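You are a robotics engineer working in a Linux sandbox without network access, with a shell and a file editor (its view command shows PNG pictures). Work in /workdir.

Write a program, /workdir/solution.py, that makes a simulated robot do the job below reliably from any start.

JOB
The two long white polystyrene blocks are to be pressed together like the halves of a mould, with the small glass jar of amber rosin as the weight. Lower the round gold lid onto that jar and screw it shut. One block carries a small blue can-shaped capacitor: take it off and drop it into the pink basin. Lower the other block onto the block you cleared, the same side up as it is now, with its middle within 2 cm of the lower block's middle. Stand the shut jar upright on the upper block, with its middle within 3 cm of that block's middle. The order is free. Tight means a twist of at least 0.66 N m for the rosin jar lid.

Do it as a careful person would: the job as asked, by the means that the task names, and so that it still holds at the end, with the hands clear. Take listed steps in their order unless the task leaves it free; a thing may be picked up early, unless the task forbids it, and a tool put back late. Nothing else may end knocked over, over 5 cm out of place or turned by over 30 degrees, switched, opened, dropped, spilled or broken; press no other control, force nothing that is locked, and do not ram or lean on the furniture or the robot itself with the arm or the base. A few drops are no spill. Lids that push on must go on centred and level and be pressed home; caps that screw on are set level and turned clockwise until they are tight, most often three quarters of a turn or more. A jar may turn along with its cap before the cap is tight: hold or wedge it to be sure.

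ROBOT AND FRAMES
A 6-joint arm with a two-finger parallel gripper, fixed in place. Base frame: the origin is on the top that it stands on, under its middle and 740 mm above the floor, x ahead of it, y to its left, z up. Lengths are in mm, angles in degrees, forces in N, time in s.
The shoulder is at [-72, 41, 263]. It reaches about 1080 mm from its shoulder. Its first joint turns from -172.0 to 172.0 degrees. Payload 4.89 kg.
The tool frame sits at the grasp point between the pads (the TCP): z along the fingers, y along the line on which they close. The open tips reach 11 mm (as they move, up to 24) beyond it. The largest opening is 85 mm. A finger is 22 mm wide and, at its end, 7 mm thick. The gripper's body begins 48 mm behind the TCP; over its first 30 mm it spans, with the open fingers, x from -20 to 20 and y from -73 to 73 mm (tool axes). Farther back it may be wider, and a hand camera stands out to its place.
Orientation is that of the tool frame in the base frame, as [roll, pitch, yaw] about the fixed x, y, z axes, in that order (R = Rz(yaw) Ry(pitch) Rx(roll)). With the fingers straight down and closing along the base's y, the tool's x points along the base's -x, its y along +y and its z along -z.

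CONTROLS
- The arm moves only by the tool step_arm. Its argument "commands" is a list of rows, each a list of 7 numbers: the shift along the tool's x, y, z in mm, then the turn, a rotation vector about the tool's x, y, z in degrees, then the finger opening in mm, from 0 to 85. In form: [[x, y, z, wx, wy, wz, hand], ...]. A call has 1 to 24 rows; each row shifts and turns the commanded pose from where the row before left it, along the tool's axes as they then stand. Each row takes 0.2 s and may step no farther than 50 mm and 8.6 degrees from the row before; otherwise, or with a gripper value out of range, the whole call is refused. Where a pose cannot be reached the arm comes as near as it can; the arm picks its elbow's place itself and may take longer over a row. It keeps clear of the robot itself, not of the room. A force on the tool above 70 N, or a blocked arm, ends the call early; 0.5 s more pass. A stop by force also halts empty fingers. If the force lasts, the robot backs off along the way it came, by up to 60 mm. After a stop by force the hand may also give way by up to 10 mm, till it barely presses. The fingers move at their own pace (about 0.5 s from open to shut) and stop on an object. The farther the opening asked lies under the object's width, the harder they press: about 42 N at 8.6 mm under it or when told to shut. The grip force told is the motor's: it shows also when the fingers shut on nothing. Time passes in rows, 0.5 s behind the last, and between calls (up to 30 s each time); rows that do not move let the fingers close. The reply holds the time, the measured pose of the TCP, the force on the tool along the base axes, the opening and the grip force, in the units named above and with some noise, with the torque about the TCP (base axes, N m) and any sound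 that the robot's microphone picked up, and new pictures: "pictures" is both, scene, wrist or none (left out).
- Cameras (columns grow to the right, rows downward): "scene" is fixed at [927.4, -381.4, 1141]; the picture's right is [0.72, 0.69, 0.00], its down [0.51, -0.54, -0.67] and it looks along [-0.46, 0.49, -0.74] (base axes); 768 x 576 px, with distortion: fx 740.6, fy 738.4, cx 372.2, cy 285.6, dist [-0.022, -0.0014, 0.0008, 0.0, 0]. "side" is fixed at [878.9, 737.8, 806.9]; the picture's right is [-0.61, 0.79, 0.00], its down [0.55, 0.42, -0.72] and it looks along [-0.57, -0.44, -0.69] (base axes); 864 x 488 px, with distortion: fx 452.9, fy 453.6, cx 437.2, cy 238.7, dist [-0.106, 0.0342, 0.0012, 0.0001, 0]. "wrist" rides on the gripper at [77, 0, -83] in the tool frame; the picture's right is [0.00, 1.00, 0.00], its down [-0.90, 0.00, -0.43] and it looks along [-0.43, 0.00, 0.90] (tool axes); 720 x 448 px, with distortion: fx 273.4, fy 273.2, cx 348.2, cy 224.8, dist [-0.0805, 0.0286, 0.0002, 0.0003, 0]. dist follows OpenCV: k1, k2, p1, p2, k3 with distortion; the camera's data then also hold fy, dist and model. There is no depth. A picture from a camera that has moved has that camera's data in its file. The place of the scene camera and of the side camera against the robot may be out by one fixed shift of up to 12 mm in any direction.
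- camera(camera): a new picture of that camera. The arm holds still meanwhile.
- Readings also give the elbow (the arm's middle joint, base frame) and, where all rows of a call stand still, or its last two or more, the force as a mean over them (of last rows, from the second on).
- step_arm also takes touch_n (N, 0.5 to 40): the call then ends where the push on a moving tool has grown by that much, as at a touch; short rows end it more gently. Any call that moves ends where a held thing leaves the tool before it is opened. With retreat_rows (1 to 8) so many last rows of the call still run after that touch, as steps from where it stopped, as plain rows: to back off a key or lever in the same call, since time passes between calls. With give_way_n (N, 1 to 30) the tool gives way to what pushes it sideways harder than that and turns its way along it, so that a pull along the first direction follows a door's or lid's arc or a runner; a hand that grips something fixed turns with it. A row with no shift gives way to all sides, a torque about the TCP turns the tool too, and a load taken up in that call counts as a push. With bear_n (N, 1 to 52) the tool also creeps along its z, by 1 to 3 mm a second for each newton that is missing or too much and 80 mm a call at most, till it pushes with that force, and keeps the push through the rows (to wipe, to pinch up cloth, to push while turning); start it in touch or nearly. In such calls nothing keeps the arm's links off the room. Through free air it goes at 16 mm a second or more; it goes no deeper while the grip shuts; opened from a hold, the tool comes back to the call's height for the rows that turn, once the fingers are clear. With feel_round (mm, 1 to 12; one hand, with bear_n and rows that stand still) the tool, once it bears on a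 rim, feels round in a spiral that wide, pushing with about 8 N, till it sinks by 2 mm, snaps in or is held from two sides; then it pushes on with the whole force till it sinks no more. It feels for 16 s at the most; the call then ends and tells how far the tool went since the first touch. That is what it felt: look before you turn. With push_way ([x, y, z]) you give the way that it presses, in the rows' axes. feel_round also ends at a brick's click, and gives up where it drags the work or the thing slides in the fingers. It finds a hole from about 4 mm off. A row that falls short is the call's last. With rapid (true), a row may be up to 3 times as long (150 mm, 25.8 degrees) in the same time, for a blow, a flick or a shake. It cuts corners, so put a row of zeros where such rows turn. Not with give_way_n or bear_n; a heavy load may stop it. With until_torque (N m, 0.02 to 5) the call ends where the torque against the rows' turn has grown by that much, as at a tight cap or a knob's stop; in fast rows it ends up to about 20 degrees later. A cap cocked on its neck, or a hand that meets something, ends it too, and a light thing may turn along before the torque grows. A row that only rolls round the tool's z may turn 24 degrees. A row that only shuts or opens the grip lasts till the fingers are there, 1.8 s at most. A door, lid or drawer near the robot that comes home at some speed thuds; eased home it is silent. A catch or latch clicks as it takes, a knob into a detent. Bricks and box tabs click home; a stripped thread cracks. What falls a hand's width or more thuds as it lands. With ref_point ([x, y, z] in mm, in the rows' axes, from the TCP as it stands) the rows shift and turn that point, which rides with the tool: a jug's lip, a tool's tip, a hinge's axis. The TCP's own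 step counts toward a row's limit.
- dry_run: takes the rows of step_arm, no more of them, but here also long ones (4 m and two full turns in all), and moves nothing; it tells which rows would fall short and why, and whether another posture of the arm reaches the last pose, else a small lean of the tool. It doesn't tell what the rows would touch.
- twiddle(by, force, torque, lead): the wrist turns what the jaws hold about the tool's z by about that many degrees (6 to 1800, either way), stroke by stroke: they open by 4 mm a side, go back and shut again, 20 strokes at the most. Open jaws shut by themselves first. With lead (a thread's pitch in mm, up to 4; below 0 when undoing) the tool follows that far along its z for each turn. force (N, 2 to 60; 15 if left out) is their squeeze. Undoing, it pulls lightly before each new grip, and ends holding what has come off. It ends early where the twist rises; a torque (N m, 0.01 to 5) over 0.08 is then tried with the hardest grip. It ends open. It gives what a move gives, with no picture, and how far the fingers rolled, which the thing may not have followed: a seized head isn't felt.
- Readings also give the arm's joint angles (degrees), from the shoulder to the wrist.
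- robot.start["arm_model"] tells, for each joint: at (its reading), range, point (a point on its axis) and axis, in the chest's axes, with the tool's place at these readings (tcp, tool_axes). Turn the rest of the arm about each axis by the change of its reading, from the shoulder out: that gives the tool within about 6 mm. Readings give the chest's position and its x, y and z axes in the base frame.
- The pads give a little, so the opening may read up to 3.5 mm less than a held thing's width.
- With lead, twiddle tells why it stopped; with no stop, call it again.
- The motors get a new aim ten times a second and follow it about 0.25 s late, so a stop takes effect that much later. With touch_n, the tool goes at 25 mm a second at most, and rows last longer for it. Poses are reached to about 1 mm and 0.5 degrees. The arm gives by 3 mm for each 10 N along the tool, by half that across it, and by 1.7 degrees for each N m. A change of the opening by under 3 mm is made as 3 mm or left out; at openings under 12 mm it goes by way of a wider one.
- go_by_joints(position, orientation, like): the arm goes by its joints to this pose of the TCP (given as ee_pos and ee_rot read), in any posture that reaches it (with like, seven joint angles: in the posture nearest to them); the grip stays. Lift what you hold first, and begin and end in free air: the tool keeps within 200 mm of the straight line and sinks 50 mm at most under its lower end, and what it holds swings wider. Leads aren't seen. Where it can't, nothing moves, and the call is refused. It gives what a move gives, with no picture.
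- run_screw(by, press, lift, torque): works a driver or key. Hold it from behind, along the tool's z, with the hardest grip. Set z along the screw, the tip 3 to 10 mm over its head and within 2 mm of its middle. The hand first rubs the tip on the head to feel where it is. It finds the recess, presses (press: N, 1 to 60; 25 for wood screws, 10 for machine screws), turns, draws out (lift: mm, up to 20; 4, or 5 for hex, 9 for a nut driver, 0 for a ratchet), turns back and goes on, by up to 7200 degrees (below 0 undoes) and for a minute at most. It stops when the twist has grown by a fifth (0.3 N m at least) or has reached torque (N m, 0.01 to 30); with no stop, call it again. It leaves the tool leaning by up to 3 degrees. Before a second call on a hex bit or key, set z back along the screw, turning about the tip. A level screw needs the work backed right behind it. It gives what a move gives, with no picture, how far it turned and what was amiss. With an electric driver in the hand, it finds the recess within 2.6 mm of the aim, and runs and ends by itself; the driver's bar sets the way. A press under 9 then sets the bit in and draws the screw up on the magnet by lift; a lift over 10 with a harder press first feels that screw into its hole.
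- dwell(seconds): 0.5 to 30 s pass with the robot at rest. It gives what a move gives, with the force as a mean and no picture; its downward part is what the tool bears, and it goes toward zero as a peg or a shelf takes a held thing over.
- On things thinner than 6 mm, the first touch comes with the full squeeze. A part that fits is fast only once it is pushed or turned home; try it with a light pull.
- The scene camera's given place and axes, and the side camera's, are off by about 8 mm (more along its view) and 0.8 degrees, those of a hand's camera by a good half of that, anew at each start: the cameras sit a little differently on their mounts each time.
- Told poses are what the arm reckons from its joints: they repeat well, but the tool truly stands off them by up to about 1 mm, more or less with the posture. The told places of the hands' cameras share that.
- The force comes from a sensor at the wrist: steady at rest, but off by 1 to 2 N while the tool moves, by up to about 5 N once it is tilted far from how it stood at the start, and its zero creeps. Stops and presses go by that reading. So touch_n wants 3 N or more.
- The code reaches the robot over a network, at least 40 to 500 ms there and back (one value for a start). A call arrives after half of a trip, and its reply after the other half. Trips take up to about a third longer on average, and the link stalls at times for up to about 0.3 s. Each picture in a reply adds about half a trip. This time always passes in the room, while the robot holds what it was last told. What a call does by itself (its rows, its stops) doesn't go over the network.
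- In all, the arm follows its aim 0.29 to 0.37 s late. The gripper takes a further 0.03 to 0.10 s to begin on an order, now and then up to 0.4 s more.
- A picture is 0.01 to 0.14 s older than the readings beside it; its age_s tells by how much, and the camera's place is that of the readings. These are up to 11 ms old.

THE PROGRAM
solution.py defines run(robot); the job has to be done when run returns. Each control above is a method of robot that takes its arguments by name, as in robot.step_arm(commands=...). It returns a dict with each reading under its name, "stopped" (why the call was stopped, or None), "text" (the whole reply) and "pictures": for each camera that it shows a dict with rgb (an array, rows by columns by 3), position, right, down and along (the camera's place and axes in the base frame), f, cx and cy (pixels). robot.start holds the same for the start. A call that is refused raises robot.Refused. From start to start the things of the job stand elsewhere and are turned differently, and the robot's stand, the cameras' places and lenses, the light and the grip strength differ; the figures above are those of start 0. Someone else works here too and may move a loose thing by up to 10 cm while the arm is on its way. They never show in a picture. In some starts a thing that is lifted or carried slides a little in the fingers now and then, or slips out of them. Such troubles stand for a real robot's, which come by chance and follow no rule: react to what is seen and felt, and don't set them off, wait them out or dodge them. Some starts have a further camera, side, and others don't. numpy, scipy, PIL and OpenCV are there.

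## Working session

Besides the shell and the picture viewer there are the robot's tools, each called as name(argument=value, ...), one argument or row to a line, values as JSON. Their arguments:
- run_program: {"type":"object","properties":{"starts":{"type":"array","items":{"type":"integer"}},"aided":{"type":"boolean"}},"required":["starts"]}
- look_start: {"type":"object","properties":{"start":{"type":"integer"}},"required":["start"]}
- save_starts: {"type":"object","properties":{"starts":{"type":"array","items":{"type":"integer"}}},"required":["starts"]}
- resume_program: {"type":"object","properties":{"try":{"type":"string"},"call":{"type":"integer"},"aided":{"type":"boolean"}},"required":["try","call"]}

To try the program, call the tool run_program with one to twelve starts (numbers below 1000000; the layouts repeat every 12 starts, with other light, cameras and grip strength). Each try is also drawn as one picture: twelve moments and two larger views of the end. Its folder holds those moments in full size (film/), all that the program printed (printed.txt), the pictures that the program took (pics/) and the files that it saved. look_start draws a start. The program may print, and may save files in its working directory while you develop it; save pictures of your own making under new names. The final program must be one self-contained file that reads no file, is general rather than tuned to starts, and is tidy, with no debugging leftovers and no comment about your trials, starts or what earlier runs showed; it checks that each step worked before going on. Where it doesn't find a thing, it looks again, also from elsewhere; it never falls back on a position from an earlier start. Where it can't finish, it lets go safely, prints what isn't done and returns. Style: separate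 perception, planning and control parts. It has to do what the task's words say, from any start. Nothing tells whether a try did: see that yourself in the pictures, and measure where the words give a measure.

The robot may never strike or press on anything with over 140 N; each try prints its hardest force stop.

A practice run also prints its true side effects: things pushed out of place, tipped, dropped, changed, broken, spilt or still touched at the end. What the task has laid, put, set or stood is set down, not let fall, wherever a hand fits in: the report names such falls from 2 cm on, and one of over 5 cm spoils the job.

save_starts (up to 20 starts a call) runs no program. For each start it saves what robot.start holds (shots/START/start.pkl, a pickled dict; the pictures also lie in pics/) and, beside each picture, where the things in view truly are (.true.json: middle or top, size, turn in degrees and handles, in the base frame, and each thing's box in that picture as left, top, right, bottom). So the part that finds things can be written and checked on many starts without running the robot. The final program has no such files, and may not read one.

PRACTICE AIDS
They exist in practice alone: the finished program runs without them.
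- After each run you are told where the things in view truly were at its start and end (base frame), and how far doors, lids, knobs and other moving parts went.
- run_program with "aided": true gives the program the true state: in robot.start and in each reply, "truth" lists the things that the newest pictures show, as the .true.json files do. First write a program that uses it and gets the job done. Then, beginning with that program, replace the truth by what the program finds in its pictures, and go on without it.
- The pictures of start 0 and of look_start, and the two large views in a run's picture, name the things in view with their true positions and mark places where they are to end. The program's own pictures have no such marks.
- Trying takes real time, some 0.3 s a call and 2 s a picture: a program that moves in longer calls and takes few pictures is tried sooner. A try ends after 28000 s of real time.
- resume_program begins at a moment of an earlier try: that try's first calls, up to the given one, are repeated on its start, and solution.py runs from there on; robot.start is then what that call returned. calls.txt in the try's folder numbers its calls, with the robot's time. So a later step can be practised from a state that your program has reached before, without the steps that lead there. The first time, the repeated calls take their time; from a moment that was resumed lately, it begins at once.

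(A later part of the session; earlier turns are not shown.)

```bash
            if not self.arm.grip(LID):
                break
        raise Setback("the lid does not come up against its seat")

    def tighten(self):
        """Press the jar to the bench with the fingertips on its lid and turn until it is tight."""
        opening, depth = 47.0, 16.0
        for _ in range(6):
            jar = self.things["jar"]
            pose = self.reach.rolled_to(Pose(jar.xy, jar.top + tip_reach(opening), 0.0), -100.0)
            self.arm.move(replace(self.arm.pose, z=pose.z + 12))
            self.arm.set_opening(opening)
            self.arm.move(pose.raised(10))
            self.arm.settle(pose.raised(10), 1.0)
            if not self.arm.feel_down(pose.raised(-4)) or self.arm.pose.z > pose.z + 3:
                raise Setback("the lid does not sit level on the jar")
            print("top", self.arm.pose.z - pose.z)
            tight, too_hard = self.arm.press_and_twist(depth, TIGHT_TORQUE)
            self.arm.rise(20)
            if tight:
                return
            depth += -1.0 if too_hard else 2.0
            self.arm.order = 85.0
            self.make_room("jar", turning=True)
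        raise Setback("the lid did not get tight")

    def shut_jar(self):
        self.put_lid_on()
        self.screw_down()
        self.tighten()

    def stack_offset(self):
        """How far the upper block is from the middle of the lower; infinite if it is not on it."""
        lower, upper = self.things.get(LOWER), self.things.get(UPPER)
        if lower and upper and upper.z == lower.top:
            return distance(lower.xy, upper.xy)
        return math.inf

    def examine_stack(self):
        """From the side, where the lower block shows under the upper."""
        def vantage(block):
            inward = bearing(self.reach.foot - block.xy)
            across = inward + wrap(block.yaw + 90 - inward, 180)
            return self.planner.viewpoint(block.xy + 100 * direction(across), 330.0, across)

        self.examine(UPPER, vantage)
        self.examine(LOWER, vantage)

    def stack_blocks(self):
        """Lower the free block onto the cleared one."""
        self.take(UPPER)

        def beside(lower):
            side = lower.yaw + 90
            side += 180 * (direction(side) @ (self.hold.thing.xy - lower.xy) < 0)
            pose = self.planner.release(self.hold, lower.xy, lower.top, (lower.yaw, lower.yaw + 180))
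            return replace(pose, xy=pose.xy + 150 * direction(side), z=pose.z + 50)

        self.examine(LOWER, beside)
        lower = self.things[LOWER]
        self.set_down(lower.xy, lower.top, (lower.yaw, lower.yaw + 180))
        self.arm.order = 85.0
        self.examine_stack()
        print("stack", self.stack_offset())
        if self.stack_offset() > 10:
            raise Setback("the upper block does not sit on the middle of the lower")

    def weigh_down(self):
        """Stand the shut jar on the middle of the upper block."""
        self.take("jar")

        def across(block):
            return block.yaw + 90, block.yaw - 90

        self.examine(UPPER, lambda block: self.planner.release(
            self.hold, block.xy, block.top, across(block)).raised(60))
        upper = self.things[UPPER]
        self.set_down(upper.xy, upper.top, across(upper))
        self.examine_from_above("jar", 130.0, self.arm.pose.heading)
        self.examine_stack()
        jar, upper = self.things["jar"], self.things[UPPER]
        print("end", distance(jar.xy, upper.xy), jar.z, self.stack_offset())
        if jar.z != upper.top or distance(jar.xy, upper.xy) > 15:
            raise Setback("the jar does not stand on the middle of the upper block")

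    def attempt(self, step, tries=4):
        """Take a step, again after each setback; returns whether it worked."""
        for _ in range(tries):
            try:
                step()
                return True
            except Setback as setback:
                print(f"{step.__name__}: {setback}")
                try:
                    self.free_hand()
                except Setback as second:
                    print(f"freeing the hand: {second}")
        return False


def run(robot):
    job = Job(robot)
    steps = [(job.survey, "finding the things"),
             (job.clear_block, "dropping the capacitor into the basin"),
             (job.shut_jar, "screwing the lid tight on the jar"),
             (job.stack_blocks, "stacking the blocks"),
             (job.weigh_down, "standing the jar on the blocks")]
    for done, (step, _) in enumerate(steps):
        if not job.attempt(step):
            print("Not done: " + "; ".join(what for _, what in steps[done:]) + ".")
            return
    print("The job is done.")
E
./build.sh && python3 -c "
import sys; sys.path.insert(0,'tmp')
from common import *
s,_=load(0); R=Reach(s); p=Pose(np.array(s['ee_pos'][:2]),s['ee_pos'][2],180.); print(R.solve(p), s['joint angles'])
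M=pickle.load(open('tmp/mounts.pkl','rb'))
for i in range(12,24):
    S=Scene(); S.things.update(things(i)); S.bare=BareMap(S.things['lower'].xy); D=log(i); t=time.time()
    for k in('over0','over90','cap90','cap270','far'): S.bare.add(wview(D[k],M[i]),S.others('basin'))
    P=Planner(S,R); del S.things['can']; T=TR[i%12]; b=lambda xy: turned(xy-T['lower'],-T['yaw']-180).round()
    line=f'{i} jar{b(T[\"jar\"])} slack {P.slack(\"jar\",JAR,T[\"jar\"],True):.0f} spot {b(P.free_spot(\"jar\",JAR,T[\"jar\"],True))}'
    for n in('jar','lid','upper'):
        g,o=P.grasp(n); line+=f' {n}: h{wrap(g.heading-T[\"yaw\"]-180):.0f} l{g.lean} o{o:.0f} r{R.roll(g):.0f}'
    print(line,'%.1fs'%(time.time()-t))
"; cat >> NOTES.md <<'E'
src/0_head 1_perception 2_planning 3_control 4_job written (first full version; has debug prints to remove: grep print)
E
```

```text
(72.80628336524981, 72.80628336524983, 245.54719601755778) [72.8, 5.1, 0.0, 91.4, 96.5, 90.1, 72.8]
12 jar[+98.0 +35.0] slack -13 spot [+133.0  +37.0] jar: h15 l0 o84 r160 lid: h165 l0 o68 r5 upper: h90 l0 o82 r76 0.4s
13 jar[ +67.0 -197.0] slack -10 spot [+132.0  -80.0] jar: h165 l0 o84 r-6 lid: h165 l-10 o68 r8 upper: h90 l0 o82 r80 0.4s
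14 jar[+190.0 +105.0] slack -24 spot [+148.0  +72.0] jar: h-105 l-10 o84 r-79 lid: h165 l-20 o68 r4 upper: h90 l0 o82 r74 0.4s
15 jar[+117.0  +42.0] slack 6 spot [+133.0  +42.0] jar: h30 l0 o84 r145 lid: h165 l0 o68 r4 upper: h90 l0 o82 r77 0.3s
16 jar[+187.0  +45.0] slack 33 spot [+187.0  +45.0] jar: h-180 l0 o84 r-4 lid: h165 l0 o68 r4 upper: h90 l0 o82 r76 0.4s
17 jar[+116.0  +93.0] slack 0 spot [+132.0  +72.0] jar: h30 l0 o84 r147 lid: h165 l0 o68 r3 upper: h90 l0 o82 r71 0.4s
18 jar[+167.0  +88.0] slack 6 spot [+167.0  +71.0] jar: h120 l0 o84 r60 lid: h165 l0 o68 r5 upper: h90 l0 o82 r72 0.4s
19 jar[+153.0  -88.0] slack -8 spot [+130.0  -62.0] jar: h120 l0 o84 r43 lid: h15 l25 o68 r151 upper: h90 l0 o82 r67 0.4s
20 jar[+164.0 -113.0] slack -9 spot [+150.0  -76.0] jar: h90 l0 o84 r72 lid: h165 l0 o68 r4 upper: h90 l0 o82 r79 0.4s
21 jar[+243.0  +58.0] slack 28 spot [+244.0  +56.0] jar: h-180 l0 o84 r-6 lid: h135 l0 o68 r31 upper: h90 l0 o82 r70 0.4s
22 jar[+124.0 -113.0] slack -9 spot [+132.0  -76.0] jar: h90 l0 o84 r73 lid: h165 l0 o68 r6 upper: h90 l0 o82 r80 0.4s
23 jar[+121.0  -95.0] slack -8 spot [+132.0  -68.0] jar: h45 l0 o84 r117 lid: h165 l0 o68 r3 upper: h90 l0 o82 r75 0.4s
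```

```bash
cd /workdir && cat build.sh && wc -l src/* && cat src/0_head.py src/1_perception.py
```

```text
#!/bin/sh
cd /workdir && cat src/[0-9]*.py > ${1:-solution.py}
  193 src/0_head.py
  412 src/1_perception.py
  229 src/2_planning.py
  133 src/3_control.py
  419 src/4_job.py
 1386 total
"""Clear one foam block, stack the other on it and weigh them down with the shut rosin jar.

Lengths are in mm, angles in degrees, forces in N and torques in N m, all in the base frame.
The parts, in order: geometry, perception, planning, control and the job itself.
"""
import itertools
import math
from dataclasses import dataclass, replace

import cv2
import numpy as np
from scipy.linalg import eigh
from scipy.optimize import least_squares
from scipy.spatial.transform import Rotation


class Setback(Exception):
    """A step did not go as planned; it may be tried again after a fresh look."""


# ======================================================================================
# Geometry
# ======================================================================================

def wrap(angle, period=360.0):
    return (angle + period / 2) % period - period / 2


def direction(angle):
    return np.array([math.cos(math.radians(angle)), math.sin(math.radians(angle))])


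def bearing(vector):
    return math.degrees(math.atan2(vector[1], vector[0]))


def turned(vector, angle):
    return vector[0] * direction(angle) + vector[1] * direction(angle + 90)


def distance(a, b):
    return np.linalg.norm(np.asarray(a) - b, axis=-1)


def at_height(xy, z):
    xy = np.asarray(xy, float)
    return np.concatenate([xy, np.full(xy.shape[:-1] + (1,), z)], axis=-1)


def grid(centre, span, cell):
    """Level square grid round centre; the first index runs along x, the second along y."""
    steps = np.arange(-round(span / cell), round(span / cell) + 1) * float(cell)
    return centre + np.stack(np.meshgrid(steps, steps, indexing="ij"), axis=-1)


def circle(radius, count=48):
    return radius * np.array([direction(a) for a in np.arange(count) * 360 / count])


def lattice(xs, ys, zs):
    return np.stack(np.meshgrid(xs, ys, zs), axis=-1).reshape(-1, 3).astype(float)


@dataclass(frozen=True)
class Solid:
    """A box that is grown by radius across its z; with no length and width, it is a drum."""
    centre: np.ndarray
    axes: np.ndarray
    half: np.ndarray
    radius: float = 0.0

    def gap(self, points):
        beyond = np.maximum(np.abs((points - self.centre) @ self.axes) - self.half, 0)
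        across = np.maximum(np.hypot(beyond[..., 0], beyond[..., 1]) - self.radius, 0)
        return np.hypot(across, beyond[..., 2])

    def hides(self, points, eye, margin=3.0):
        """Which of the points lie behind this solid's bounding box, seen from eye."""
        half = self.half + [self.radius, self.radius, 0] + margin
        start = (eye - self.centre) @ self.axes
        rays = (points - eye) @ self.axes + 1e-9
        crossings = np.sort([(-half - start) / rays, (half - start) / rays], axis=0)
        enters, leaves = crossings[0].max(axis=-1), crossings[1].min(axis=-1)
        return (enters < leaves) & (enters < 1) & (leaves > 0)

    def samples(self, apart=14.0):
        """Points spread through the solid, out to its edges."""
        spans = [np.linspace(-h, h, math.ceil(2 * h / apart) + 1) for h in self.half]
        points = lattice(*spans)
        if self.radius:
            points = (points[:, None] + at_height(circle(self.radius, 12), 0)).reshape(-1, 3)
        return points @ self.axes.T + self.centre


@dataclass(frozen=True)
class Kind:
    """The size of a kind of thing: half its length and width, or its radius, and its height."""
    half_length: float
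    half_width: float
    radius: float
    height: float

    @property
    def width(self):
        return 2 * (self.half_width + self.radius)


BLOCK = Kind(130.0, 30.0, 0.0, 90.0)
CAN = Kind(0.0, 0.0, 12.5, 36.0)
LYING_CAN = Kind(18.0, 12.5, 0.0, 25.0)
JAR = Kind(0.0, 0.0, 32.0, 41.0)
LID = Kind(0.0, 0.0, 28.5, 9.0)
SHUT_JAR = Kind(0.0, 0.0, 32.0, 43.5)
BASIN = Kind(0.0, 0.0, 144.0, 103.0)
BLOCK_BEVEL = 3.5
MOUTH_RADIUS, ROSIN_RADIUS, ROSIN_HEIGHT = 22.5, 24.0, 22.0


@dataclass(frozen=True)
class Thing:
    """A thing in its place: its middle, the height of its underside and its long direction."""
    kind: Kind
    xy: np.ndarray
    z: float = 0.0
    yaw: float = 0.0

    @property
    def top(self):
        return self.z + self.kind.height

    @property
    def axes(self):
        c, s = direction(self.yaw)
        return np.array([[c, -s, 0], [s, c, 0], [0, 0, 1]])

    @property
    def solid(self):
        kind = self.kind
        half = np.array([kind.half_length, kind.half_width, kind.height / 2])
        return Solid(at_height(self.xy, self.z + half[2]), self.axes, half, kind.radius)

    def gap(self, xy):
        """Level distance of points from the thing's footprint."""
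        return self.solid.gap(at_height(xy, self.top))

    def to_base(self, points):
        return points @ self.axes.T + at_height(self.xy, self.z)

    def to_local(self, points):
        return (points - at_height(self.xy, self.z)) @ self.axes

    def nudged(self, change):
        return replace(self, xy=self.xy + change[:2], yaw=self.yaw + change[2])


@dataclass(frozen=True)
class Pose:
    """The tool with its fingers down: its camera points to heading, its tips swing there by lean."""
    xy: np.ndarray
    z: float
    heading: float
    lean: float = 0.0

    @property
    def point(self):
        return at_height(self.xy, self.z)

    @property
    def axes(self):
        return Rotation.from_euler("ZXY", [self.heading, 180, self.lean], degrees=True).as_matrix()

    def raised(self, lift):
        return replace(self, z=self.z + lift)


PAD_HALF_WIDTH = 11.0


def tip_reach(opening):
    """How far the fingertips reach beyond the TCP; they swing on links as they open."""
    return math.sqrt(57.0 ** 2 - (opening / 2 - 6) ** 2) - 32.8


def hand_solids(pose, opening):
    """The pads, the fingers' knees, the knuckles, the body and, last, the camera."""
    tip, axes = tip_reach(opening), pose.axes
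    parts = [((0, side * (opening / 2 + 4), tip - 19), (PAD_HALF_WIDTH, 4, 19)) for side in (-1, 1)]
    parts += [((0, side * (opening / 2 + 12), tip - 50), (14, 14, 12)) for side in (-1, 1)]
    parts += [((0, 0, -63), (20, 73, 15)), ((-7, 0, -130), (47, 40, 50)),
              ((73, 0, -98), (33, 24, 22))]
    return [Solid(pose.point + axes @ centre, axes, np.array(half, float)) for centre, half in parts]


# ======================================================================================
# Perception
# ======================================================================================

class View:
    """A picture with its camera, and the colour measures that tell the things apart."""

    def __init__(self, picture, mount=np.zeros(6), screens=()):
        self.picture = picture
        self.screens = list(screens)            # solids known to stand in the way
        self.remount(mount)
        smooth = cv2.GaussianBlur(np.asarray(picture["rgb"], np.float32), (0, 0), 0.8)
        red, green, blue = cv2.split(np.log(smooth + 4))
        self.blue = blue                        # high on white foam
        self.navy = blue - 2 * red              # high on the capacitor
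        self.warmth = red - blue                # high on rosin and gold, low on glass
        self.pink = red - 2 * green + blue      # high on the basin, low on wood

    def remount(self, mount):
        """Correct the told camera pose by a shift and a turn in the camera's own axes."""
        told = np.column_stack([self.picture[axis] for axis in ("right", "down", "along")])
        self.origin = self.picture["position"] + told @ mount[:3]
        self.axes = told @ Rotation.from_rotvec(mount[3:], degrees=True).as_matrix()

    def flatten(self, points):
        """Points on the undistorted picture plane, and their depths."""
        local = (points - self.origin) @ self.axes
        depth = np.maximum(local[..., 2:], 1.0)
        return local[..., :2] / depth, depth[..., 0]

    def project(self, points):
        flat, _ = self.flatten(points)
        x, y = flat[..., 0], flat[..., 1]
        k1, k2, p1, p2, k3 = self.picture.get("dist", (0.0,) * 5)
        r2 = np.minimum(x * x + y * y, 3.5)
        gain = 1 + r2 * (k1 + r2 * (k2 + r2 * k3))
        u = x * gain + 2 * p1 * x * y + p2 * (r2 + 2 * x * x)
        v = y * gain + 2 * p2 * x * y + p1 * (r2 + 2 * y * y)
        fx, fy = self.picture["f"], self.picture.get("fy", self.picture["f"])
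        return np.stack([fx * u + self.picture["cx"], fy * v + self.picture["cy"]], axis=-1)

    def scale(self, points):
        """Pixels to the millimetre at these points."""
        return self.picture["f"] / self.flatten(points)[1]

    def level(self, channel, xy, z):
        """A colour measure on a level grid at height z."""
        return read(channel, self.project(at_height(xy, z)))


def read(channel, pixels):
    """Values at a 2-D array of pixels; NaN outside the picture."""
    pixels = np.clip(pixels, -9, 9999).astype(np.float32)
    return cv2.remap(channel, pixels, None, cv2.INTER_LINEAR, borderValue=math.nan)


def shifted(image, offset):
    """The image as read at an offset (rows, columns) from each cell."""
    move = np.float32([[1, 0, -offset[1]], [0, 1, -offset[0]]])
    return cv2.warpAffine(image, move, image.shape[::-1], borderValue=math.nan)


def peaks(score, apart, count=4):
    """Indices of the highest positive values of a grid, at least apart cells from each other."""
    score = np.nan_to_num(score).astype(np.float32)
    for _ in range(count):
        row, column = np.unravel_index(np.argmax(score), score.shape)
        if score[row, column] <= 0:
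            return
        yield row, column
        cv2.circle(score, (int(column), int(row)), int(apart), 0.0, -1)


# ---- rough places --------------------------------------------------------------------

def block_guesses(view, centre, span, z, cell=5.0):
    """Scored places where a pale, plain top has a block's dark edge all round it."""
    half = np.array([BLOCK.half_length, BLOCK.half_width])
    rough = np.abs(view.blue - cv2.GaussianBlur(view.blue, (0, 0), 2.0))
    foam = np.clip((0.75 - view.warmth) / 0.2, 0, 1) * np.clip((0.06 - rough) / 0.04, 0, 1)
    cells = grid(centre, span + half[0] + 15, cell)
    planes = [view.level(view.blue, cells, z), view.level(view.blue, cells, z + BLOCK.height),
              view.level(foam, cells, z + BLOCK.height)]
    size, middle = cells.shape[:2], (len(cells) - 1) / 2
    steps = (np.arange(len(cells)) - middle) * cell
    length, width = (2 * int(h / cell) - 1 for h in half)
    best, best_yaw = np.zeros(size, np.float32), np.zeros(size)
    for yaw in range(0, 180, 4):
        turn = cv2.getRotationMatrix2D((middle, middle), -yaw, 1.0)
        foot, top, pale = (cv2.warpAffine(p, turn, size, borderValue=math.nan) for p in planes)
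        eye = np.array([direction(yaw), direction(yaw + 90)]) @ (view.origin[:2] - centre)
        score = np.zeros(size, np.float32)
        for axis, strip, weight in ((0, (width, 1), 0.15), (1, (1, length), 0.35)):
            for sign in (-1, 1):
                inner, outer = (sign * np.eye(2)[axis] * (half[axis] + d) / cell for d in (-7, 7))
                falls = [np.nan_to_num(shifted(p, inner) - shifted(p, outer)) for p in (foot, top)]
                face_seen = np.expand_dims(sign * (eye[axis] - steps) > half[axis], 1 - axis)
                score += weight * cv2.blur(np.clip(np.where(face_seen, *falls) * 2, -0.5, 1), strip)
        score *= cv2.blur(np.nan_to_num(pale), (width - 2, length - 2))
        score = cv2.warpAffine(score, turn, size, flags=cv2.INTER_LINEAR | cv2.WARP_INVERSE_MAP)
        best_yaw[score > best] = yaw
        best = np.maximum(best, score)
    best[distance(cells, centre) > span] = 0
    return [(float(best[i]), Thing(BLOCK, cells[i], z, best_yaw[i]))
            for i in peaks(best, 0.9 * BLOCK.width / cell)]


def guesses(view, kind, centre, span, z=0.0):
    """Scored rough places for a kind of thing that stands at height z within span of centre."""
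    if kind is BLOCK:
        return block_guesses(view, centre, span, z)
    channel, height, inner, outer, contrast = {
        CAN: (view.navy, CAN.height - 8, 9, 21, 0.6),
        LYING_CAN: (view.navy, CAN.radius, 8, 27, 0.6),
        JAR: (view.warmth, 31.0, 9, 26, 0.9),
        LID: (view.warmth, LID.height, 22, 34, 0.3),
        SHUT_JAR: (view.warmth, SHUT_JAR.height, 22, 34, 0.3),
        BASIN: (view.pink, BASIN.height, 122, 165, 0.25),
    }[kind]
    cell = outer / 14
    cells = grid(centre, span + outer, cell)
    image = cv2.GaussianBlur(view.level(channel, cells, z + height), (5, 5), 1.0)
    score = np.zeros_like(image)
    for way in circle(1 / cell, 16):
        fall = np.nan_to_num(shifted(image, way * inner) - shifted(image, way * outer))
        score += np.clip(fall / contrast, -1, 1) / 16
    score[distance(cells, centre) > span] = 0
    yaws = range(0, 180, 30) if kind.half_length else [0]
    return [(float(score[i]), Thing(kind, cells[i], z, yaw))
            for i in peaks(score, outer / cell) for yaw in yaws]


# ---- exact places --------------------------------------------------------------------

def silhouette(view, points, count):
    """Points along the outline of a convex body; each row ends with its normal in the picture."""
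    flat, _ = view.flatten(points)
    order = cv2.convexHull(flat.astype(np.float32), returnPoints=False).ravel()
    order = np.append(order, order[0])
    run = np.concatenate([[0], np.cumsum(distance(flat[order[1:]], flat[order[:-1]]))])
    marks = (np.arange(count) + 0.5) / count * run[-1]
    side = np.searchsorted(run, marks) - 1
    edge = points[order[side + 1]] - points[order[side]]
    samples = points[order[side]] + edge * ((marks - run[side]) / np.diff(run)[side])[:, None]
    tangent = view.project(samples + 1e-3 * edge) - view.project(samples)
    normals = np.column_stack([tangent[:, 1], -tangent[:, 0]])
    return np.hstack([samples, normals / (distance(normals, 0)[:, None] + 1e-12)])


def rosin_outline(view, jar):
    """The rosin shows clearly only through the mouth, as the overlap of two discs."""
    discs = (ROSIN_RADIUS, ROSIN_HEIGHT), (MOUTH_RADIUS, JAR.height)
    parts = []
    for (radius, z), (other_radius, other_z) in (discs, discs[::-1]):
        rim = silhouette(view, jar.to_base(at_height(circle(radius), z)), 64)
        rays = rim[:, :3] - view.origin
        crossing = view.origin + rays * ((jar.z + other_z - view.origin[2]) / rays[:, 2:])
        parts.append(rim[distance(crossing[:, :2], jar.xy) < other_radius])
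    return np.vstack(parts) if sum(map(len, parts)) else rim


def expected_edges(view, thing):
    """A thing's outline, the measure that falls across it, the least fall and the bevel."""
    kind = thing.kind
    if kind is JAR:
        return rosin_outline(view, thing), view.warmth, 0.15, 0.0
    if kind is BLOCK:
        x, y = kind.half_length - BLOCK_BEVEL, kind.half_width - BLOCK_BEVEL
        body = lattice((-x, x), (-y, y), (BLOCK_BEVEL, kind.height - BLOCK_BEVEL))
        return silhouette(view, thing.to_base(body), 160), np.exp(view.blue / 2), 0.6, BLOCK_BEVEL
    if kind is BASIN:
        body, channel, least = at_height(circle(kind.radius), kind.height), view.pink, 0.04
    elif kind in (LID, SHUT_JAR):
        body, channel, least = at_height(circle(LID.radius - 1), kind.height), view.warmth, 0.04
    else:
        body = np.vstack([at_height(circle(CAN.radius), z) for z in (0, CAN.height)])
        if kind is LYING_CAN:
            body = body[:, ::-1] + [-CAN.height / 2, 0, CAN.radius]
        channel, least = view.navy, 0.1
    return silhouette(view, thing.to_base(body), 64), channel, least, 0.0


class Edges:
    """The edges that a view shows within reach pixels of a thing's expected outline."""

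    def __init__(self, view, thing, reach, screens):
        outline, channel, least, self.bevel = expected_edges(view, thing)
        points, self.normals = outline[:, :3], outline[:, 3:]
        start = view.project(points) + self.normals * (self.bevel * view.scale(points))[:, None]
        steps = np.arange(-reach - 1.5, reach + 1.6, 0.5)
        profile = read(channel, start[:, None] + steps[:, None] * self.normals[:, None])
        fall = profile[:, :-4] - profile[:, 4:]
        self.in_sight = np.isfinite(fall[:, fall.shape[1] // 2])
        for screen in view.screens + list(screens):
            self.in_sight &= ~screen.hides(points, view.origin)
        best = 1 + np.argmax(np.nan_to_num(fall[:, 1:-1]), axis=1)
        before, peak, after = (fall[np.arange(len(fall)), best + k] for k in (-1, 0, 1))
        self.found = self.in_sight & (peak > least) & (peak >= before) & (peak >= after)
        offset = steps[best + 2] + (after - before) / np.maximum(2 * peak - before - after, 1e-6) / 4
        self.pixels = (start + offset[:, None] * self.normals)[self.found]
        self.view, self.local = view, thing.to_local(points)[self.found]

    def misfit(self, thing):
        """How many pixels the outline lies outside each edge, with the thing so placed."""
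        points = thing.to_base(self.local)
        gap = np.sum((self.view.project(points) - self.pixels) * self.normals[self.found], axis=1)
        return gap + self.bevel * self.view.scale(points)

    def weakest_share(self, part, whole):
        """The share that one set of outline points has of another, in the direction worst off."""
        part, whole = (self.normals[chosen].T @ self.normals[chosen] for chosen in (part, whole))
        return eigh(part, whole + 0.1 * np.eye(2), eigvals_only=True)[0]


@dataclass(frozen=True)
class Sighting:
    thing: Thing
    in_sight: float         # share of the outline that the view could show
    support: float = 0.0    # share of that which has an edge right on it

    @property
    def sure(self):
        return self.in_sight > 0.35 and self.support > 0.65


def fit(view, thing, slack, screens=()):
    """Pull a thing whose place is right to within slack mm onto the edges in a view.

    Blur makes things look a little larger or smaller, so a common offset of all edges is
    fitted too; a large one means that this is something else.
    """
    scale = float(view.scale(at_height(thing.xy, thing.top)))
    if scale > 5 or distance(thing.xy, view.origin[:2]) > 1.4 * (view.origin[2] - thing.top):
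        return Sighting(thing, 0.0)
    wide = max(3.0, slack * scale)
    weights = [0.05, 0.05, 0.05 if thing.kind.half_length else 10.0, 1.0]
    leeway = 1.0 + scale * (3.0 if thing.kind is BASIN else 0.4)
    for reach in (wide, max(3.0, wide / 2), leeway + 1.5, leeway + 1.0):
        edges = Edges(view, thing, reach, screens)
        in_sight = edges.weakest_share(edges.in_sight, slice(None))
        if edges.found.sum() < 14:
            return Sighting(thing, in_sight)
        solved = least_squares(
            lambda p: np.append(edges.misfit(thing.nudged(p)) + p[3], p * weights),
            np.zeros(4), bounds=(-slack, slack), loss="cauchy", f_scale=reach / 4, max_nfev=20)
        thing = thing.nudged(solved.x)
    close = edges.found.copy()
    close[edges.found] = (np.abs(solved.fun[:-4]) < leeway) & (abs(solved.x[3]) < leeway)
    support = min(close.sum() / edges.in_sight.sum(), 2 * edges.weakest_share(close, edges.in_sight))
    return Sighting(thing, in_sight, support)


def calibrate(views, things):
    """The hand camera's true seat on its mount, from views of the same things from all sides.

    Returns the correction and the share of the edges that agree with it; that share is low
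    if something was moved between the views.
    """
    traced = []
    for index, thing in enumerate(things):
        others = [other.solid for other in things if other is not thing]
        for view in views:
            seen = fit(view, thing, 14, others)
            if seen.sure and seen.in_sight > 0.7:
                traced.append((index, Edges(view, seen.thing, 2.5, others)))
    if len({id(edges.view) for _, edges in traced}) < len(views):
        return np.zeros(6), 0.0

    def misfit(p):
        for view in views:
            view.remount(p[:6])
        own = p[6:].reshape(-1, 4)
        gaps = [edges.misfit(things[i].nudged(own[i])) + own[i, 3] for i, edges in traced]
        return np.concatenate(gaps + [p[:6] / [10, 10, 10, 1, 1, 1], p[6:] / 100])

    start = least_squares(misfit, np.zeros(6 + 4 * len(things)), method="lm").x
    solved = least_squares(misfit, start, loss="cauchy", f_scale=0.5)
    return solved.x[:6], float(np.mean(np.abs(misfit(solved.x)) < 1))


# ---- what is known of the bench ------------------------------------------------------

class BareMap:
    """Where the bench top has been seen as bare wood, so that nothing stands there."""
    CELL = 4.0

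    def __init__(self, centre):
        self.cells = grid(centre, 600, self.CELL)
        self.bare = np.zeros(self.cells.shape[:2], bool)

    def add(self, view, things):
        """The wood's colour is taken from right round the things, as this view shows it."""
        gaps = np.min([thing.gap(self.cells) for thing in things], axis=0)
        steep = distance(self.cells, view.origin[:2]) < 1.1 * view.origin[2]
        colours = [cv2.GaussianBlur(view.level(channel, self.cells, 0.0), (5, 5), 1.0)
                   for channel in (view.warmth, view.pink, view.blue + view.warmth)]
        sample = steep & (gaps > 10) & (gaps < 80) & (colours[0] > 0.6)
        if sample.sum() > 400:
            warmer, pinker, brighter = (colour - np.median(colour[sample]) for colour in colours)
            self.bare |= (steep & (warmer > -0.2) & (warmer < 0.35) & (np.abs(pinker) < 0.1)
                          & (brighter > -0.3 - 4 * np.clip(warmer, 0, 0.12)))

    def room(self, things):
        """How far each cell is from anything but bare wood, the given things and their shadows."""
        gaps = np.min([thing.gap(self.cells) for thing in things], axis=0)
        free = (self.bare | (gaps < 6)).astype(np.uint8)
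        free = cv2.morphologyEx(free, cv2.MORPH_CLOSE, np.ones((3, 3), np.uint8))
        _, patches = cv2.connectedComponents(1 - free)
        free[~np.isin(patches, patches[gaps > 40])] = 1
        return self.CELL * cv2.distanceTransform(free, cv2.DIST_L2, 5)

    def lookup(self, values, xy):
        index = np.round((xy - self.cells[0, 0]) / self.CELL).astype(int).clip(0, len(values) - 1)
        return values[index[..., 0], index[..., 1]]


class Scene:
    """The things of the job as last seen, by name."""

    def __init__(self):
        self.things = {}
        self.mount = np.zeros(6)
        self.bare = None

    def others(self, *names):
        return [thing for name, thing in self.things.items() if name not in names]

    def blocks(self, *but):
        return [thing for thing in self.others(*but) if thing.kind is BLOCK]

    def screens(self, name):
        """The other things as they may stand in the way; the basin is open at the top."""
        return [thing.solid for thing in self.others(name, "basin")]

    def can_stand(self, name, thing):
        """Whether a thing could be there: on the bench or on a block, and in no other thing."""
        carried = any(abs(block.top - thing.z) < 1 and block.gap(thing.xy) < 5
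                      for block in self.blocks(name))
        return (thing.z == 0 or carried and thing.kind is not BASIN) and not any(
            other.z < thing.top and thing.z < other.top
            and other.gap(thing.xy) < 0.6 * thing.kind.width / 2
            for other in self.others(name, "basin"))

    def seek(self, views, name, kinds, centre, span):
        """Note the place on which the views agree best, for a thing of any of these kinds."""
        levels = {0.0} | {block.top for block in self.blocks(name)}
        screens, found = self.screens(name), []
        for view, kind, z in itertools.product(views, kinds, levels):
            least, slack = (0.35, 16) if kind in (BLOCK, BASIN) else (0.55, 10)
            for score, rough in guesses(view, kind, centre, span, z):
                if score > least and self.can_stand(name, rough):
                    seen = fit(view, rough, slack, screens)
                    if seen.sure and self.can_stand(name, seen.thing):
                        found.append((score + 2 * seen.support, view, seen.thing))

        def agreement(entry):
            return sum(max((merit for merit, source, thing in found
                            if source is view and distance(thing.xy, entry[2].xy) < 12), default=0)
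                       for view in views) + entry[0]

        if found:
            self.things[name] = max(found, key=agreement)[2]
        return bool(found)

    def follow(self, view):
        """Check each known thing against a view, and find it again if it has been moved.

        Returns the names of the things that were seen.
        """
        seen, missed = set(), []
        for name, thing in self.things.items():
            sighting = fit(view, thing, 8, self.screens(name))
            if sighting.sure:
                self.things[name] = sighting.thing
                seen.add(name)
            elif sighting.in_sight > 0.6:
                missed.append(name)
        for name in missed:
            thing = self.things[name]
            if self.seek([view], name, [thing.kind], thing.xy, 130):
                seen.add(name)
        if self.bare is not None:
            self.bare.add(view, self.others("basin"))
        return seen


def leads(pictures, kind):
    """Rough places of a kind of thing in uncalibrated pictures, the likeliest first."""
    scored = [guess for picture in pictures
              for guess in guesses(View(picture), kind, np.zeros(2), 1100)]
    ranked = sorted(scored, key=lambda guess: -guess[0] - 0.3 * sum(
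        score for score, other in scored if distance(other.xy, guess[1].xy) < 50))
    chosen = []
    for _, thing in ranked:
        if all(distance(thing.xy, other.xy) > 150 for other in chosen):
            chosen.append(thing)
    return chosen


def basin_contents(view, basin):
    """The area that things cover in the basin, and the middling spot farthest from them."""
    cell = 2.0
    cells = grid(basin.xy, 90, cell)
    offset = distance(cells, basin.xy)
    pink = np.nan_to_num(view.level(view.pink, cells, 10.0))
    clear = pink > np.median(pink) - 0.17
    room = cell * cv2.distanceTransform(clear.astype(np.uint8), cv2.DIST_L2, 5)
    merit = np.where(offset < 36, np.minimum(room, 35) - 0.2 * offset, -np.inf)
    spot = cells[np.unravel_index(np.argmax(merit), merit.shape)]
    return cell ** 2 * np.sum(~clear & (offset < 90)), spot
```

```bash
cd /workdir && cat src/2_planning.py src/3_control.py
```

```text
# ======================================================================================
# Planning
# ======================================================================================

class Reach:
    """What the arm can reach, and the ways between poses that keep it in one posture."""
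    SIDE_STEP, ARM, WRIST, TOOL = 133.5, 817.0, 100.0, 242.0
    ROLL_LIMIT, NEAREST = 165.0, 260.0

    def __init__(self, start):
        joints = np.array(start["arm_model"]["point"]) + start["chest position"]
        self.foot, self.shoulder_height = joints[0, :2], joints[1, 2]

    def solve(self, pose):
        """The angles of the first and the last joint, and how much farther the arm could stretch."""
        x, y, z = pose.axes.T
        wrist = pose.point - self.TOOL * z - at_height(self.foot, self.shoulder_height)
        aside = math.asin(self.SIDE_STEP / max(distance(wrist[:2], 0), self.SIDE_STEP))
        swing = bearing(wrist) - math.degrees(aside)
        link = np.cross(z, at_height(direction(swing + 90), 0))
        link /= distance(link, 0)
        forearm_end = wrist - self.WRIST * link
        stretch = math.hypot(forearm_end[:2] @ direction(swing), forearm_end[2])
        return swing, bearing([-link @ x, link @ y]), self.ARM - stretch

    def roll(self, pose):
        return self.solve(pose)[1]

    def allows(self, pose, spare=28.0):
        _, roll, left = self.solve(pose)
        return (left >= spare and abs(roll) <= self.ROLL_LIMIT
                and distance(pose.xy, self.foot) > self.NEAREST)

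    def rolled_to(self, pose, roll):
        """The same upright pose, with the last joint at this angle."""
        return replace(pose, heading=self.solve(pose)[0] + 180 - roll)

    def drawn_in(self, pose, spare=20.0):
        """The pose, brought towards the arm's foot as far as needed to be reached."""
        inward = direction(bearing(self.foot - pose.xy))
        for _ in range(6):
            pose = replace(pose, xy=pose.xy + inward * max(0.0, spare - self.solve(pose)[2]))
        return pose

    def route(self, start, goal, step):
        """Poses from start to goal, in an arc round the foot, without winding the wrist up."""
        (swing_a, roll_a, spare_a), (swing_b, roll_b, spare_b) = self.solve(start), self.solve(goal)
        turn = swing_b - swing_a - (roll_b - roll_a)
        turn += wrap(goal.heading - start.heading - turn)
        ends = np.array([[distance(pose.xy, self.foot), bearing(pose.xy - self.foot), pose.z,
                          heading, pose.lean]
                         for pose, heading in ((start, start.heading), (goal, start.heading + turn))])
        span = ends[1] - ends[0]
        length = math.hypot(span[0], math.radians(span[1]) * ends[:, 0].max(), span[2])
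        count = max(1, math.ceil(length / step), math.ceil(math.hypot(span[3], span[4]) / 8))
        return [self.drawn_in(Pose(self.foot + radius * direction(angle), *rest),
                              min(spare_a, spare_b, 20.0))
                for radius, angle, *rest in np.linspace(*ends, count + 1)[1:]]


@dataclass(frozen=True)
class Grip:
    """How a kind of thing is taken."""
    tips: float         # height of the shut fingertips over its underside
    openings: tuple     # openings to come down with, the preferred one first
    hover: float        # how far over the grasp the last look is taken


GRIPS = {
    CAN: Grip(8.0, (55.0, 42.0), 70.0),
    LYING_CAN: Grip(3.0, (50.0, 38.0), 100.0),
    JAR: Grip(6.0, (84.0, 76.0), 100.0),
    SHUT_JAR: Grip(6.0, (84.0, 76.0), 120.0),
    LID: Grip(0.3, (68.0, 64.0), 95.0),
    BLOCK: Grip(56.0, (82.0, 74.0, 68.0), 175.0),
}


@dataclass(frozen=True)
class Hold:
    """A thing in the hand: where it stood, and the hand's pose, when it was gripped."""
    name: str
    thing: Thing
    pose: Pose
    opening: float      # the opening that lets it go

    def offset(self, heading):
        return turned(self.thing.xy - self.pose.xy, heading - self.pose.heading)

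    def thing_at(self, pose):
        return Thing(self.thing.kind, pose.xy + self.offset(pose.heading),
                     self.thing.z + pose.z - self.pose.z,
                     self.thing.yaw + pose.heading - self.pose.heading)

    def pose_for(self, xy, z, heading):
        """The hand's pose that puts the thing's underside at xy and z."""
        return Pose(xy - self.offset(heading), self.pose.z + z - self.thing.z, heading, self.pose.lean)


def hand_points(pose, opening):
    return np.vstack([solid.samples() for solid in hand_solids(pose, opening)])


class Planner:
    """Chooses grasps, spots and travel heights that keep clear of all that the scene holds."""
    CLUTTER_HEIGHT = 70.0       # allowed for over parts of the bench that are not bare
    TRAVEL_MARGIN = 18.0

    def __init__(self, scene, reach):
        self.scene, self.reach = scene, reach

    def room(self):
        return self.scene.bare.room(self.scene.others("basin"))

    def merit(self, pose, opening, name, room):
        """How well the hand fits in at a pose; None if it would touch something."""
        if not self.reach.allows(pose):
            return None
        points = hand_points(pose, opening)
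        gap = min((thing.solid.gap(points).min() for thing in self.scene.others(name)
                   if thing.top > points[:, 2].min() + 1), default=99.0)
        if gap < 4:
            return None
        low = points[points[:, 2] < self.CLUTTER_HEIGHT, :2]
        bare = np.minimum(self.scene.bare.lookup(room, low), 12).mean() if len(low) else 12
        return min(gap, 25) + bare

    def grasps(self, thing, lean):
        """Every way to take a thing at this lean, as (pose, opening, cost)."""
        grip = GRIPS[thing.kind]
        z = (thing.z + grip.tips + tip_reach(thing.kind.width) * math.cos(math.radians(lean))
             + PAD_HALF_WIDTH * abs(math.sin(math.radians(lean))))
        headings = (thing.yaw, thing.yaw + 180) if thing.kind.half_length else range(0, 360, 15)
        shifts = (0, -35, 35, -70, 70) if thing.kind is BLOCK else (0,)
        for heading, shift, (rank, opening) in itertools.product(
                headings, shifts, enumerate(grip.openings)):
            pose = Pose(thing.xy + shift * direction(thing.yaw), z, heading, lean)
            yield pose, opening, 5 * rank + 0.3 * abs(shift) + 0.02 * abs(self.reach.roll(pose))

    def grasp(self, name, failed=()):
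        """The best pose and opening for taking a thing, leaning only as far as the reach needs."""
        thing, room = self.scene.things[name], self.room()
        for size in (0, 10, 15, 20, 25, 30):
            options = []
            for lean in {size, -size}:
                for pose, opening, cost in self.grasps(thing, lean):
                    merit = self.merit(pose, opening, name, room)
                    if merit is not None:
                        cost += 30 * sum(distance(pose.xy, other.xy) < 15
                                         and abs(wrap(pose.heading - other.heading, 180)) < 35
                                         for other in failed)
                        options.append((merit - cost, pose, opening))
            if options:
                return max(options, key=lambda option: option[0])[1:]
        raise Setback(f"there is no room to grip the {name}")

    def release(self, hold, xy, z, headings=range(0, 360, 15)):
        """The best pose for letting a held thing go with its underside at xy and z."""
        room, options = self.room(), []
        for heading in headings:
            pose = hold.pose_for(xy, z, heading)
            merit = self.merit(pose, hold.opening, hold.name, room)
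            if merit is not None:
                turn = abs(self.reach.roll(pose) - self.reach.roll(hold.pose))
                options.append((merit - 0.02 * turn, pose))
        if not options:
            raise Setback(f"there is no room to set the {hold.name} down")
        return max(options, key=lambda option: option[0])[1]

    def slack(self, name, kind, xy, turning):
        """By how much spots on the bench exceed what a thing needs to be worked on there.

        It needs bare wood under it, an upright hand over it and room for the fingers; for
        turning, also room for the hand to go all the way round.
        """
        hand = hand_points(Pose(np.zeros(2), SHUT_JAR.height, 0.0), 72.0)
        radius = distance(xy, self.reach.foot)
        own = [self.scene.things[name]] if name in self.scene.things else []
        room = self.scene.bare.room(self.scene.others("basin", name) + own)
        slacks = [self.scene.bare.lookup(room, xy) - kind.radius - (16 if turning else 6),
                  self.reach.ARM + 65 - radius, radius - self.reach.NEAREST - 100]
        for other in self.scene.others(name):
            level_with = hand[hand[:, 2] < other.top + 10, :2] if turning else hand[:0, :2]
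            needed = distance(level_with, 0).max(initial=kind.radius + 14) + 6
            slacks.append(other.gap(xy) - needed)
        return np.min(slacks, axis=0)

    def free_spot(self, name, kind, near, turning):
        """A spot close to near where a thing can be worked on."""
        cells = self.scene.bare.cells
        slack = self.slack(name, kind, cells, turning)
        merit = np.where(slack > 2, np.minimum(slack, 20) - 0.1 * distance(cells, near), -np.inf)
        if not np.isfinite(merit.max()):
            raise Setback(f"there is no free spot for the {name}")
        return cells[np.unravel_index(np.argmax(merit), merit.shape)]

    def travel_height(self, start, goal, opening, hold):
        """The lowest height of the TCP at which the hand and its load clear all on their way."""
        room = None if self.scene.bare is None else self.room()
        height = 0.0
        for pose in [start] + self.reach.route(start, goal, 20):
            pose = replace(pose, z=0.0)
            points = hand_points(pose, opening)
            if hold:
                points = np.vstack([points, hold.thing_at(pose).solid.samples()])
            under = np.full(len(points), self.CLUTTER_HEIGHT)
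            if room is not None:
                under[self.scene.bare.lookup(room, points[:, :2]) > 4] = 0.0
            for thing in self.scene.things.values():
                near = thing.gap(points[:, :2]) < self.TRAVEL_MARGIN
                under[near] = np.maximum(under[near], thing.top)
            height = max(height, np.max(under - points[:, 2]) + self.TRAVEL_MARGIN)
        return height

    def viewpoint(self, xy, z, heading=None):
        """An upright pose over xy, or as near as the arm gets; by default it looks outwards."""
        pose = self.reach.drawn_in(Pose(np.asarray(xy, float), z, 0.0), 35)
        roll = 0.0 if heading is None else self.reach.roll(replace(pose, heading=heading))
        return self.reach.rolled_to(pose, np.clip(roll, -155, 155))

    def calibration_poses(self, block):
        """Views of a block from two heights and three sides; the last looks past it, outwards."""
        inward = bearing(self.reach.foot - block.xy)
        across = inward + wrap(block.yaw + 90 - inward, 180)
        return [self.viewpoint(block.xy - out * direction(across), z, across + turn)
                for turn, z, out in ((90, 340, 0), (90, 235, 0), (0, 340, 0), (-90, 235, 0),
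                                     (-90, 300, 90), (0, 240, 70))]


# ======================================================================================
# Control
# ======================================================================================

class Arm:
    """Moves the tool by rows and tells what it feels."""
    SQUEEZE = 9.0       # opening asked under a thing's width for the full grip

    def __init__(self, robot, reach):
        self.robot, self.reach = robot, reach
        self.state = robot.start
        self.order = min(85.0, robot.start["opening"])

    @property
    def axes(self):
        return Rotation.from_euler("xyz", self.state["ee_rot"], degrees=True).as_matrix()

    @property
    def pose(self):
        _, y, z = self.axes.T
        heading = bearing(y) + 90
        lean = math.degrees(math.asin(z[:2] @ direction(heading)))
        return Pose(np.array(self.state["ee_pos"][:2]), self.state["ee_pos"][2], heading, lean)

    @property
    def opening(self):
        return float(np.clip(self.state["opening"], 0, 85))

    def holds(self, kind):
        return -4 < self.opening - kind.width < 3 and self.state["grasp_force"] > 8

    def picture(self, camera):
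        return self.robot.camera(camera=camera)["pictures"][camera]

    def send(self, rows, **options):
        """Run rows until one is stopped; returns why, or None."""
        for first in range(0, len(rows), 24):
            commands = [[float(value) for value in row] for row in rows[first:first + 24]]
            try:
                self.state = self.robot.step_arm(commands=commands, **options)
            except self.robot.Refused as refusal:
                raise Setback(f"a move was refused: {refusal}") from refusal
            if self.state["stopped"]:
                return self.state["stopped"]
        return None

    def rows_through(self, poses):
        point, axes, rows = self.pose.point, self.axes, []
        for pose in poses:
            turn = Rotation.from_matrix(axes.T @ pose.axes).as_rotvec(degrees=True)
            parts = max(1, math.ceil(distance(pose.point, point) / 49), math.ceil(distance(turn, 0) / 8.5))
            for _ in range(parts):
                rows.append([*(axes.T @ (pose.point - point)) / parts, *turn / parts, self.order])
                axes = axes @ Rotation.from_rotvec(turn / parts, degrees=True).as_matrix()
            point = pose.point
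        return rows

    def move(self, *waypoints, step=40.0):
        """Go through free air."""
        poses = [self.pose]
        for waypoint in waypoints:
            poses += self.reach.route(poses[-1], waypoint, step)
        stopped = self.send(self.rows_through(poses[1:]))
        if stopped:
            raise Setback(f"a move was cut short ({stopped})")

    def settle(self, goal, within=0.5):
        """Take up what a move has left over."""
        for _ in range(3):
            if distance(self.pose.point, goal.point) < within:
                return
            self.move(goal, step=5.0)
        if distance(self.pose.point, goal.point) > 4:
            raise Setback("the arm did not reach its pose")

    def feel_down(self, goal, force=4.0):
        """Go down to goal, slowly at the end; returns whether something was touched first."""
        start = self.pose
        slow = goal.raised(min(9.0, start.z - goal.z))
        poses = self.reach.route(start, slow, 5.0) + self.reach.route(slow, goal, 1.5)
        return bool(self.send(self.rows_through(poses), touch_n=force))

    def rise(self, lift, step=20.0):
        self.move(self.pose.raised(lift), step=step)

    def rest(self, rows=3, **options):
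        return self.send([[0, 0, 0, 0, 0, 0, self.order]] * rows, **options)

    def set_opening(self, opening):
        if abs(opening - self.order) > 0.1 or abs(opening - self.opening) > 3:
            self.order = opening
            self.rest(3)

    def grip(self, kind):
        self.set_opening(kind.width - self.SQUEEZE)
        return self.holds(kind)

    def run_down(self, degrees):
        """Turn a gripped lid clockwise under a press; returns whether it came up against its seat."""
        self.rest(4, bear_n=25)
        rows = [[0, 0, 0, 0, 0, 10, self.order]] * int(degrees / 10)
        seated = "torque grew" in (self.send(rows, bear_n=25, until_torque=0.17) or "")
        self.unload()
        return seated

    def unload(self):
        """Back off until the tool no longer presses."""
        for _ in range(4):
            press = self.state["contact_force"][2]
            if press < 6:
                return
            self.send([[0, 0, -press / 5, 0, 0, 0, self.order]] * 2)

    def press_and_twist(self, depth, torque):
        """With the fingertips on a lid, press harder and harder while turning clockwise.

        The press holds the jar still on the bench. The fingers keep closing, or their tips would
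        fold under it. Returns whether the twist reached torque, and whether the press had to
        be stopped.
        """
        self.rest(8, bear_n=30)
        shifts = [depth / 4] * 3 + [depth / 20] * 5 + [0] * 2
        turns = [0, 3, 6] + [6] * 7
        rows = [[0, 0, shift, 0, 0, turn, self.order - 3 * (row + 1)]
                for row, (shift, turn) in enumerate(zip(shifts, turns))]
        stopped = self.send(rows, until_torque=torque) or ""
        print("twist", depth, self.state["ee_pos"], self.state["contact_force"], self.state["torque"], self.opening, stopped[:90])
        self.order = self.opening
        self.unload()
        tight = "torque grew" in stopped
        return tight, bool(stopped) and not tight
```

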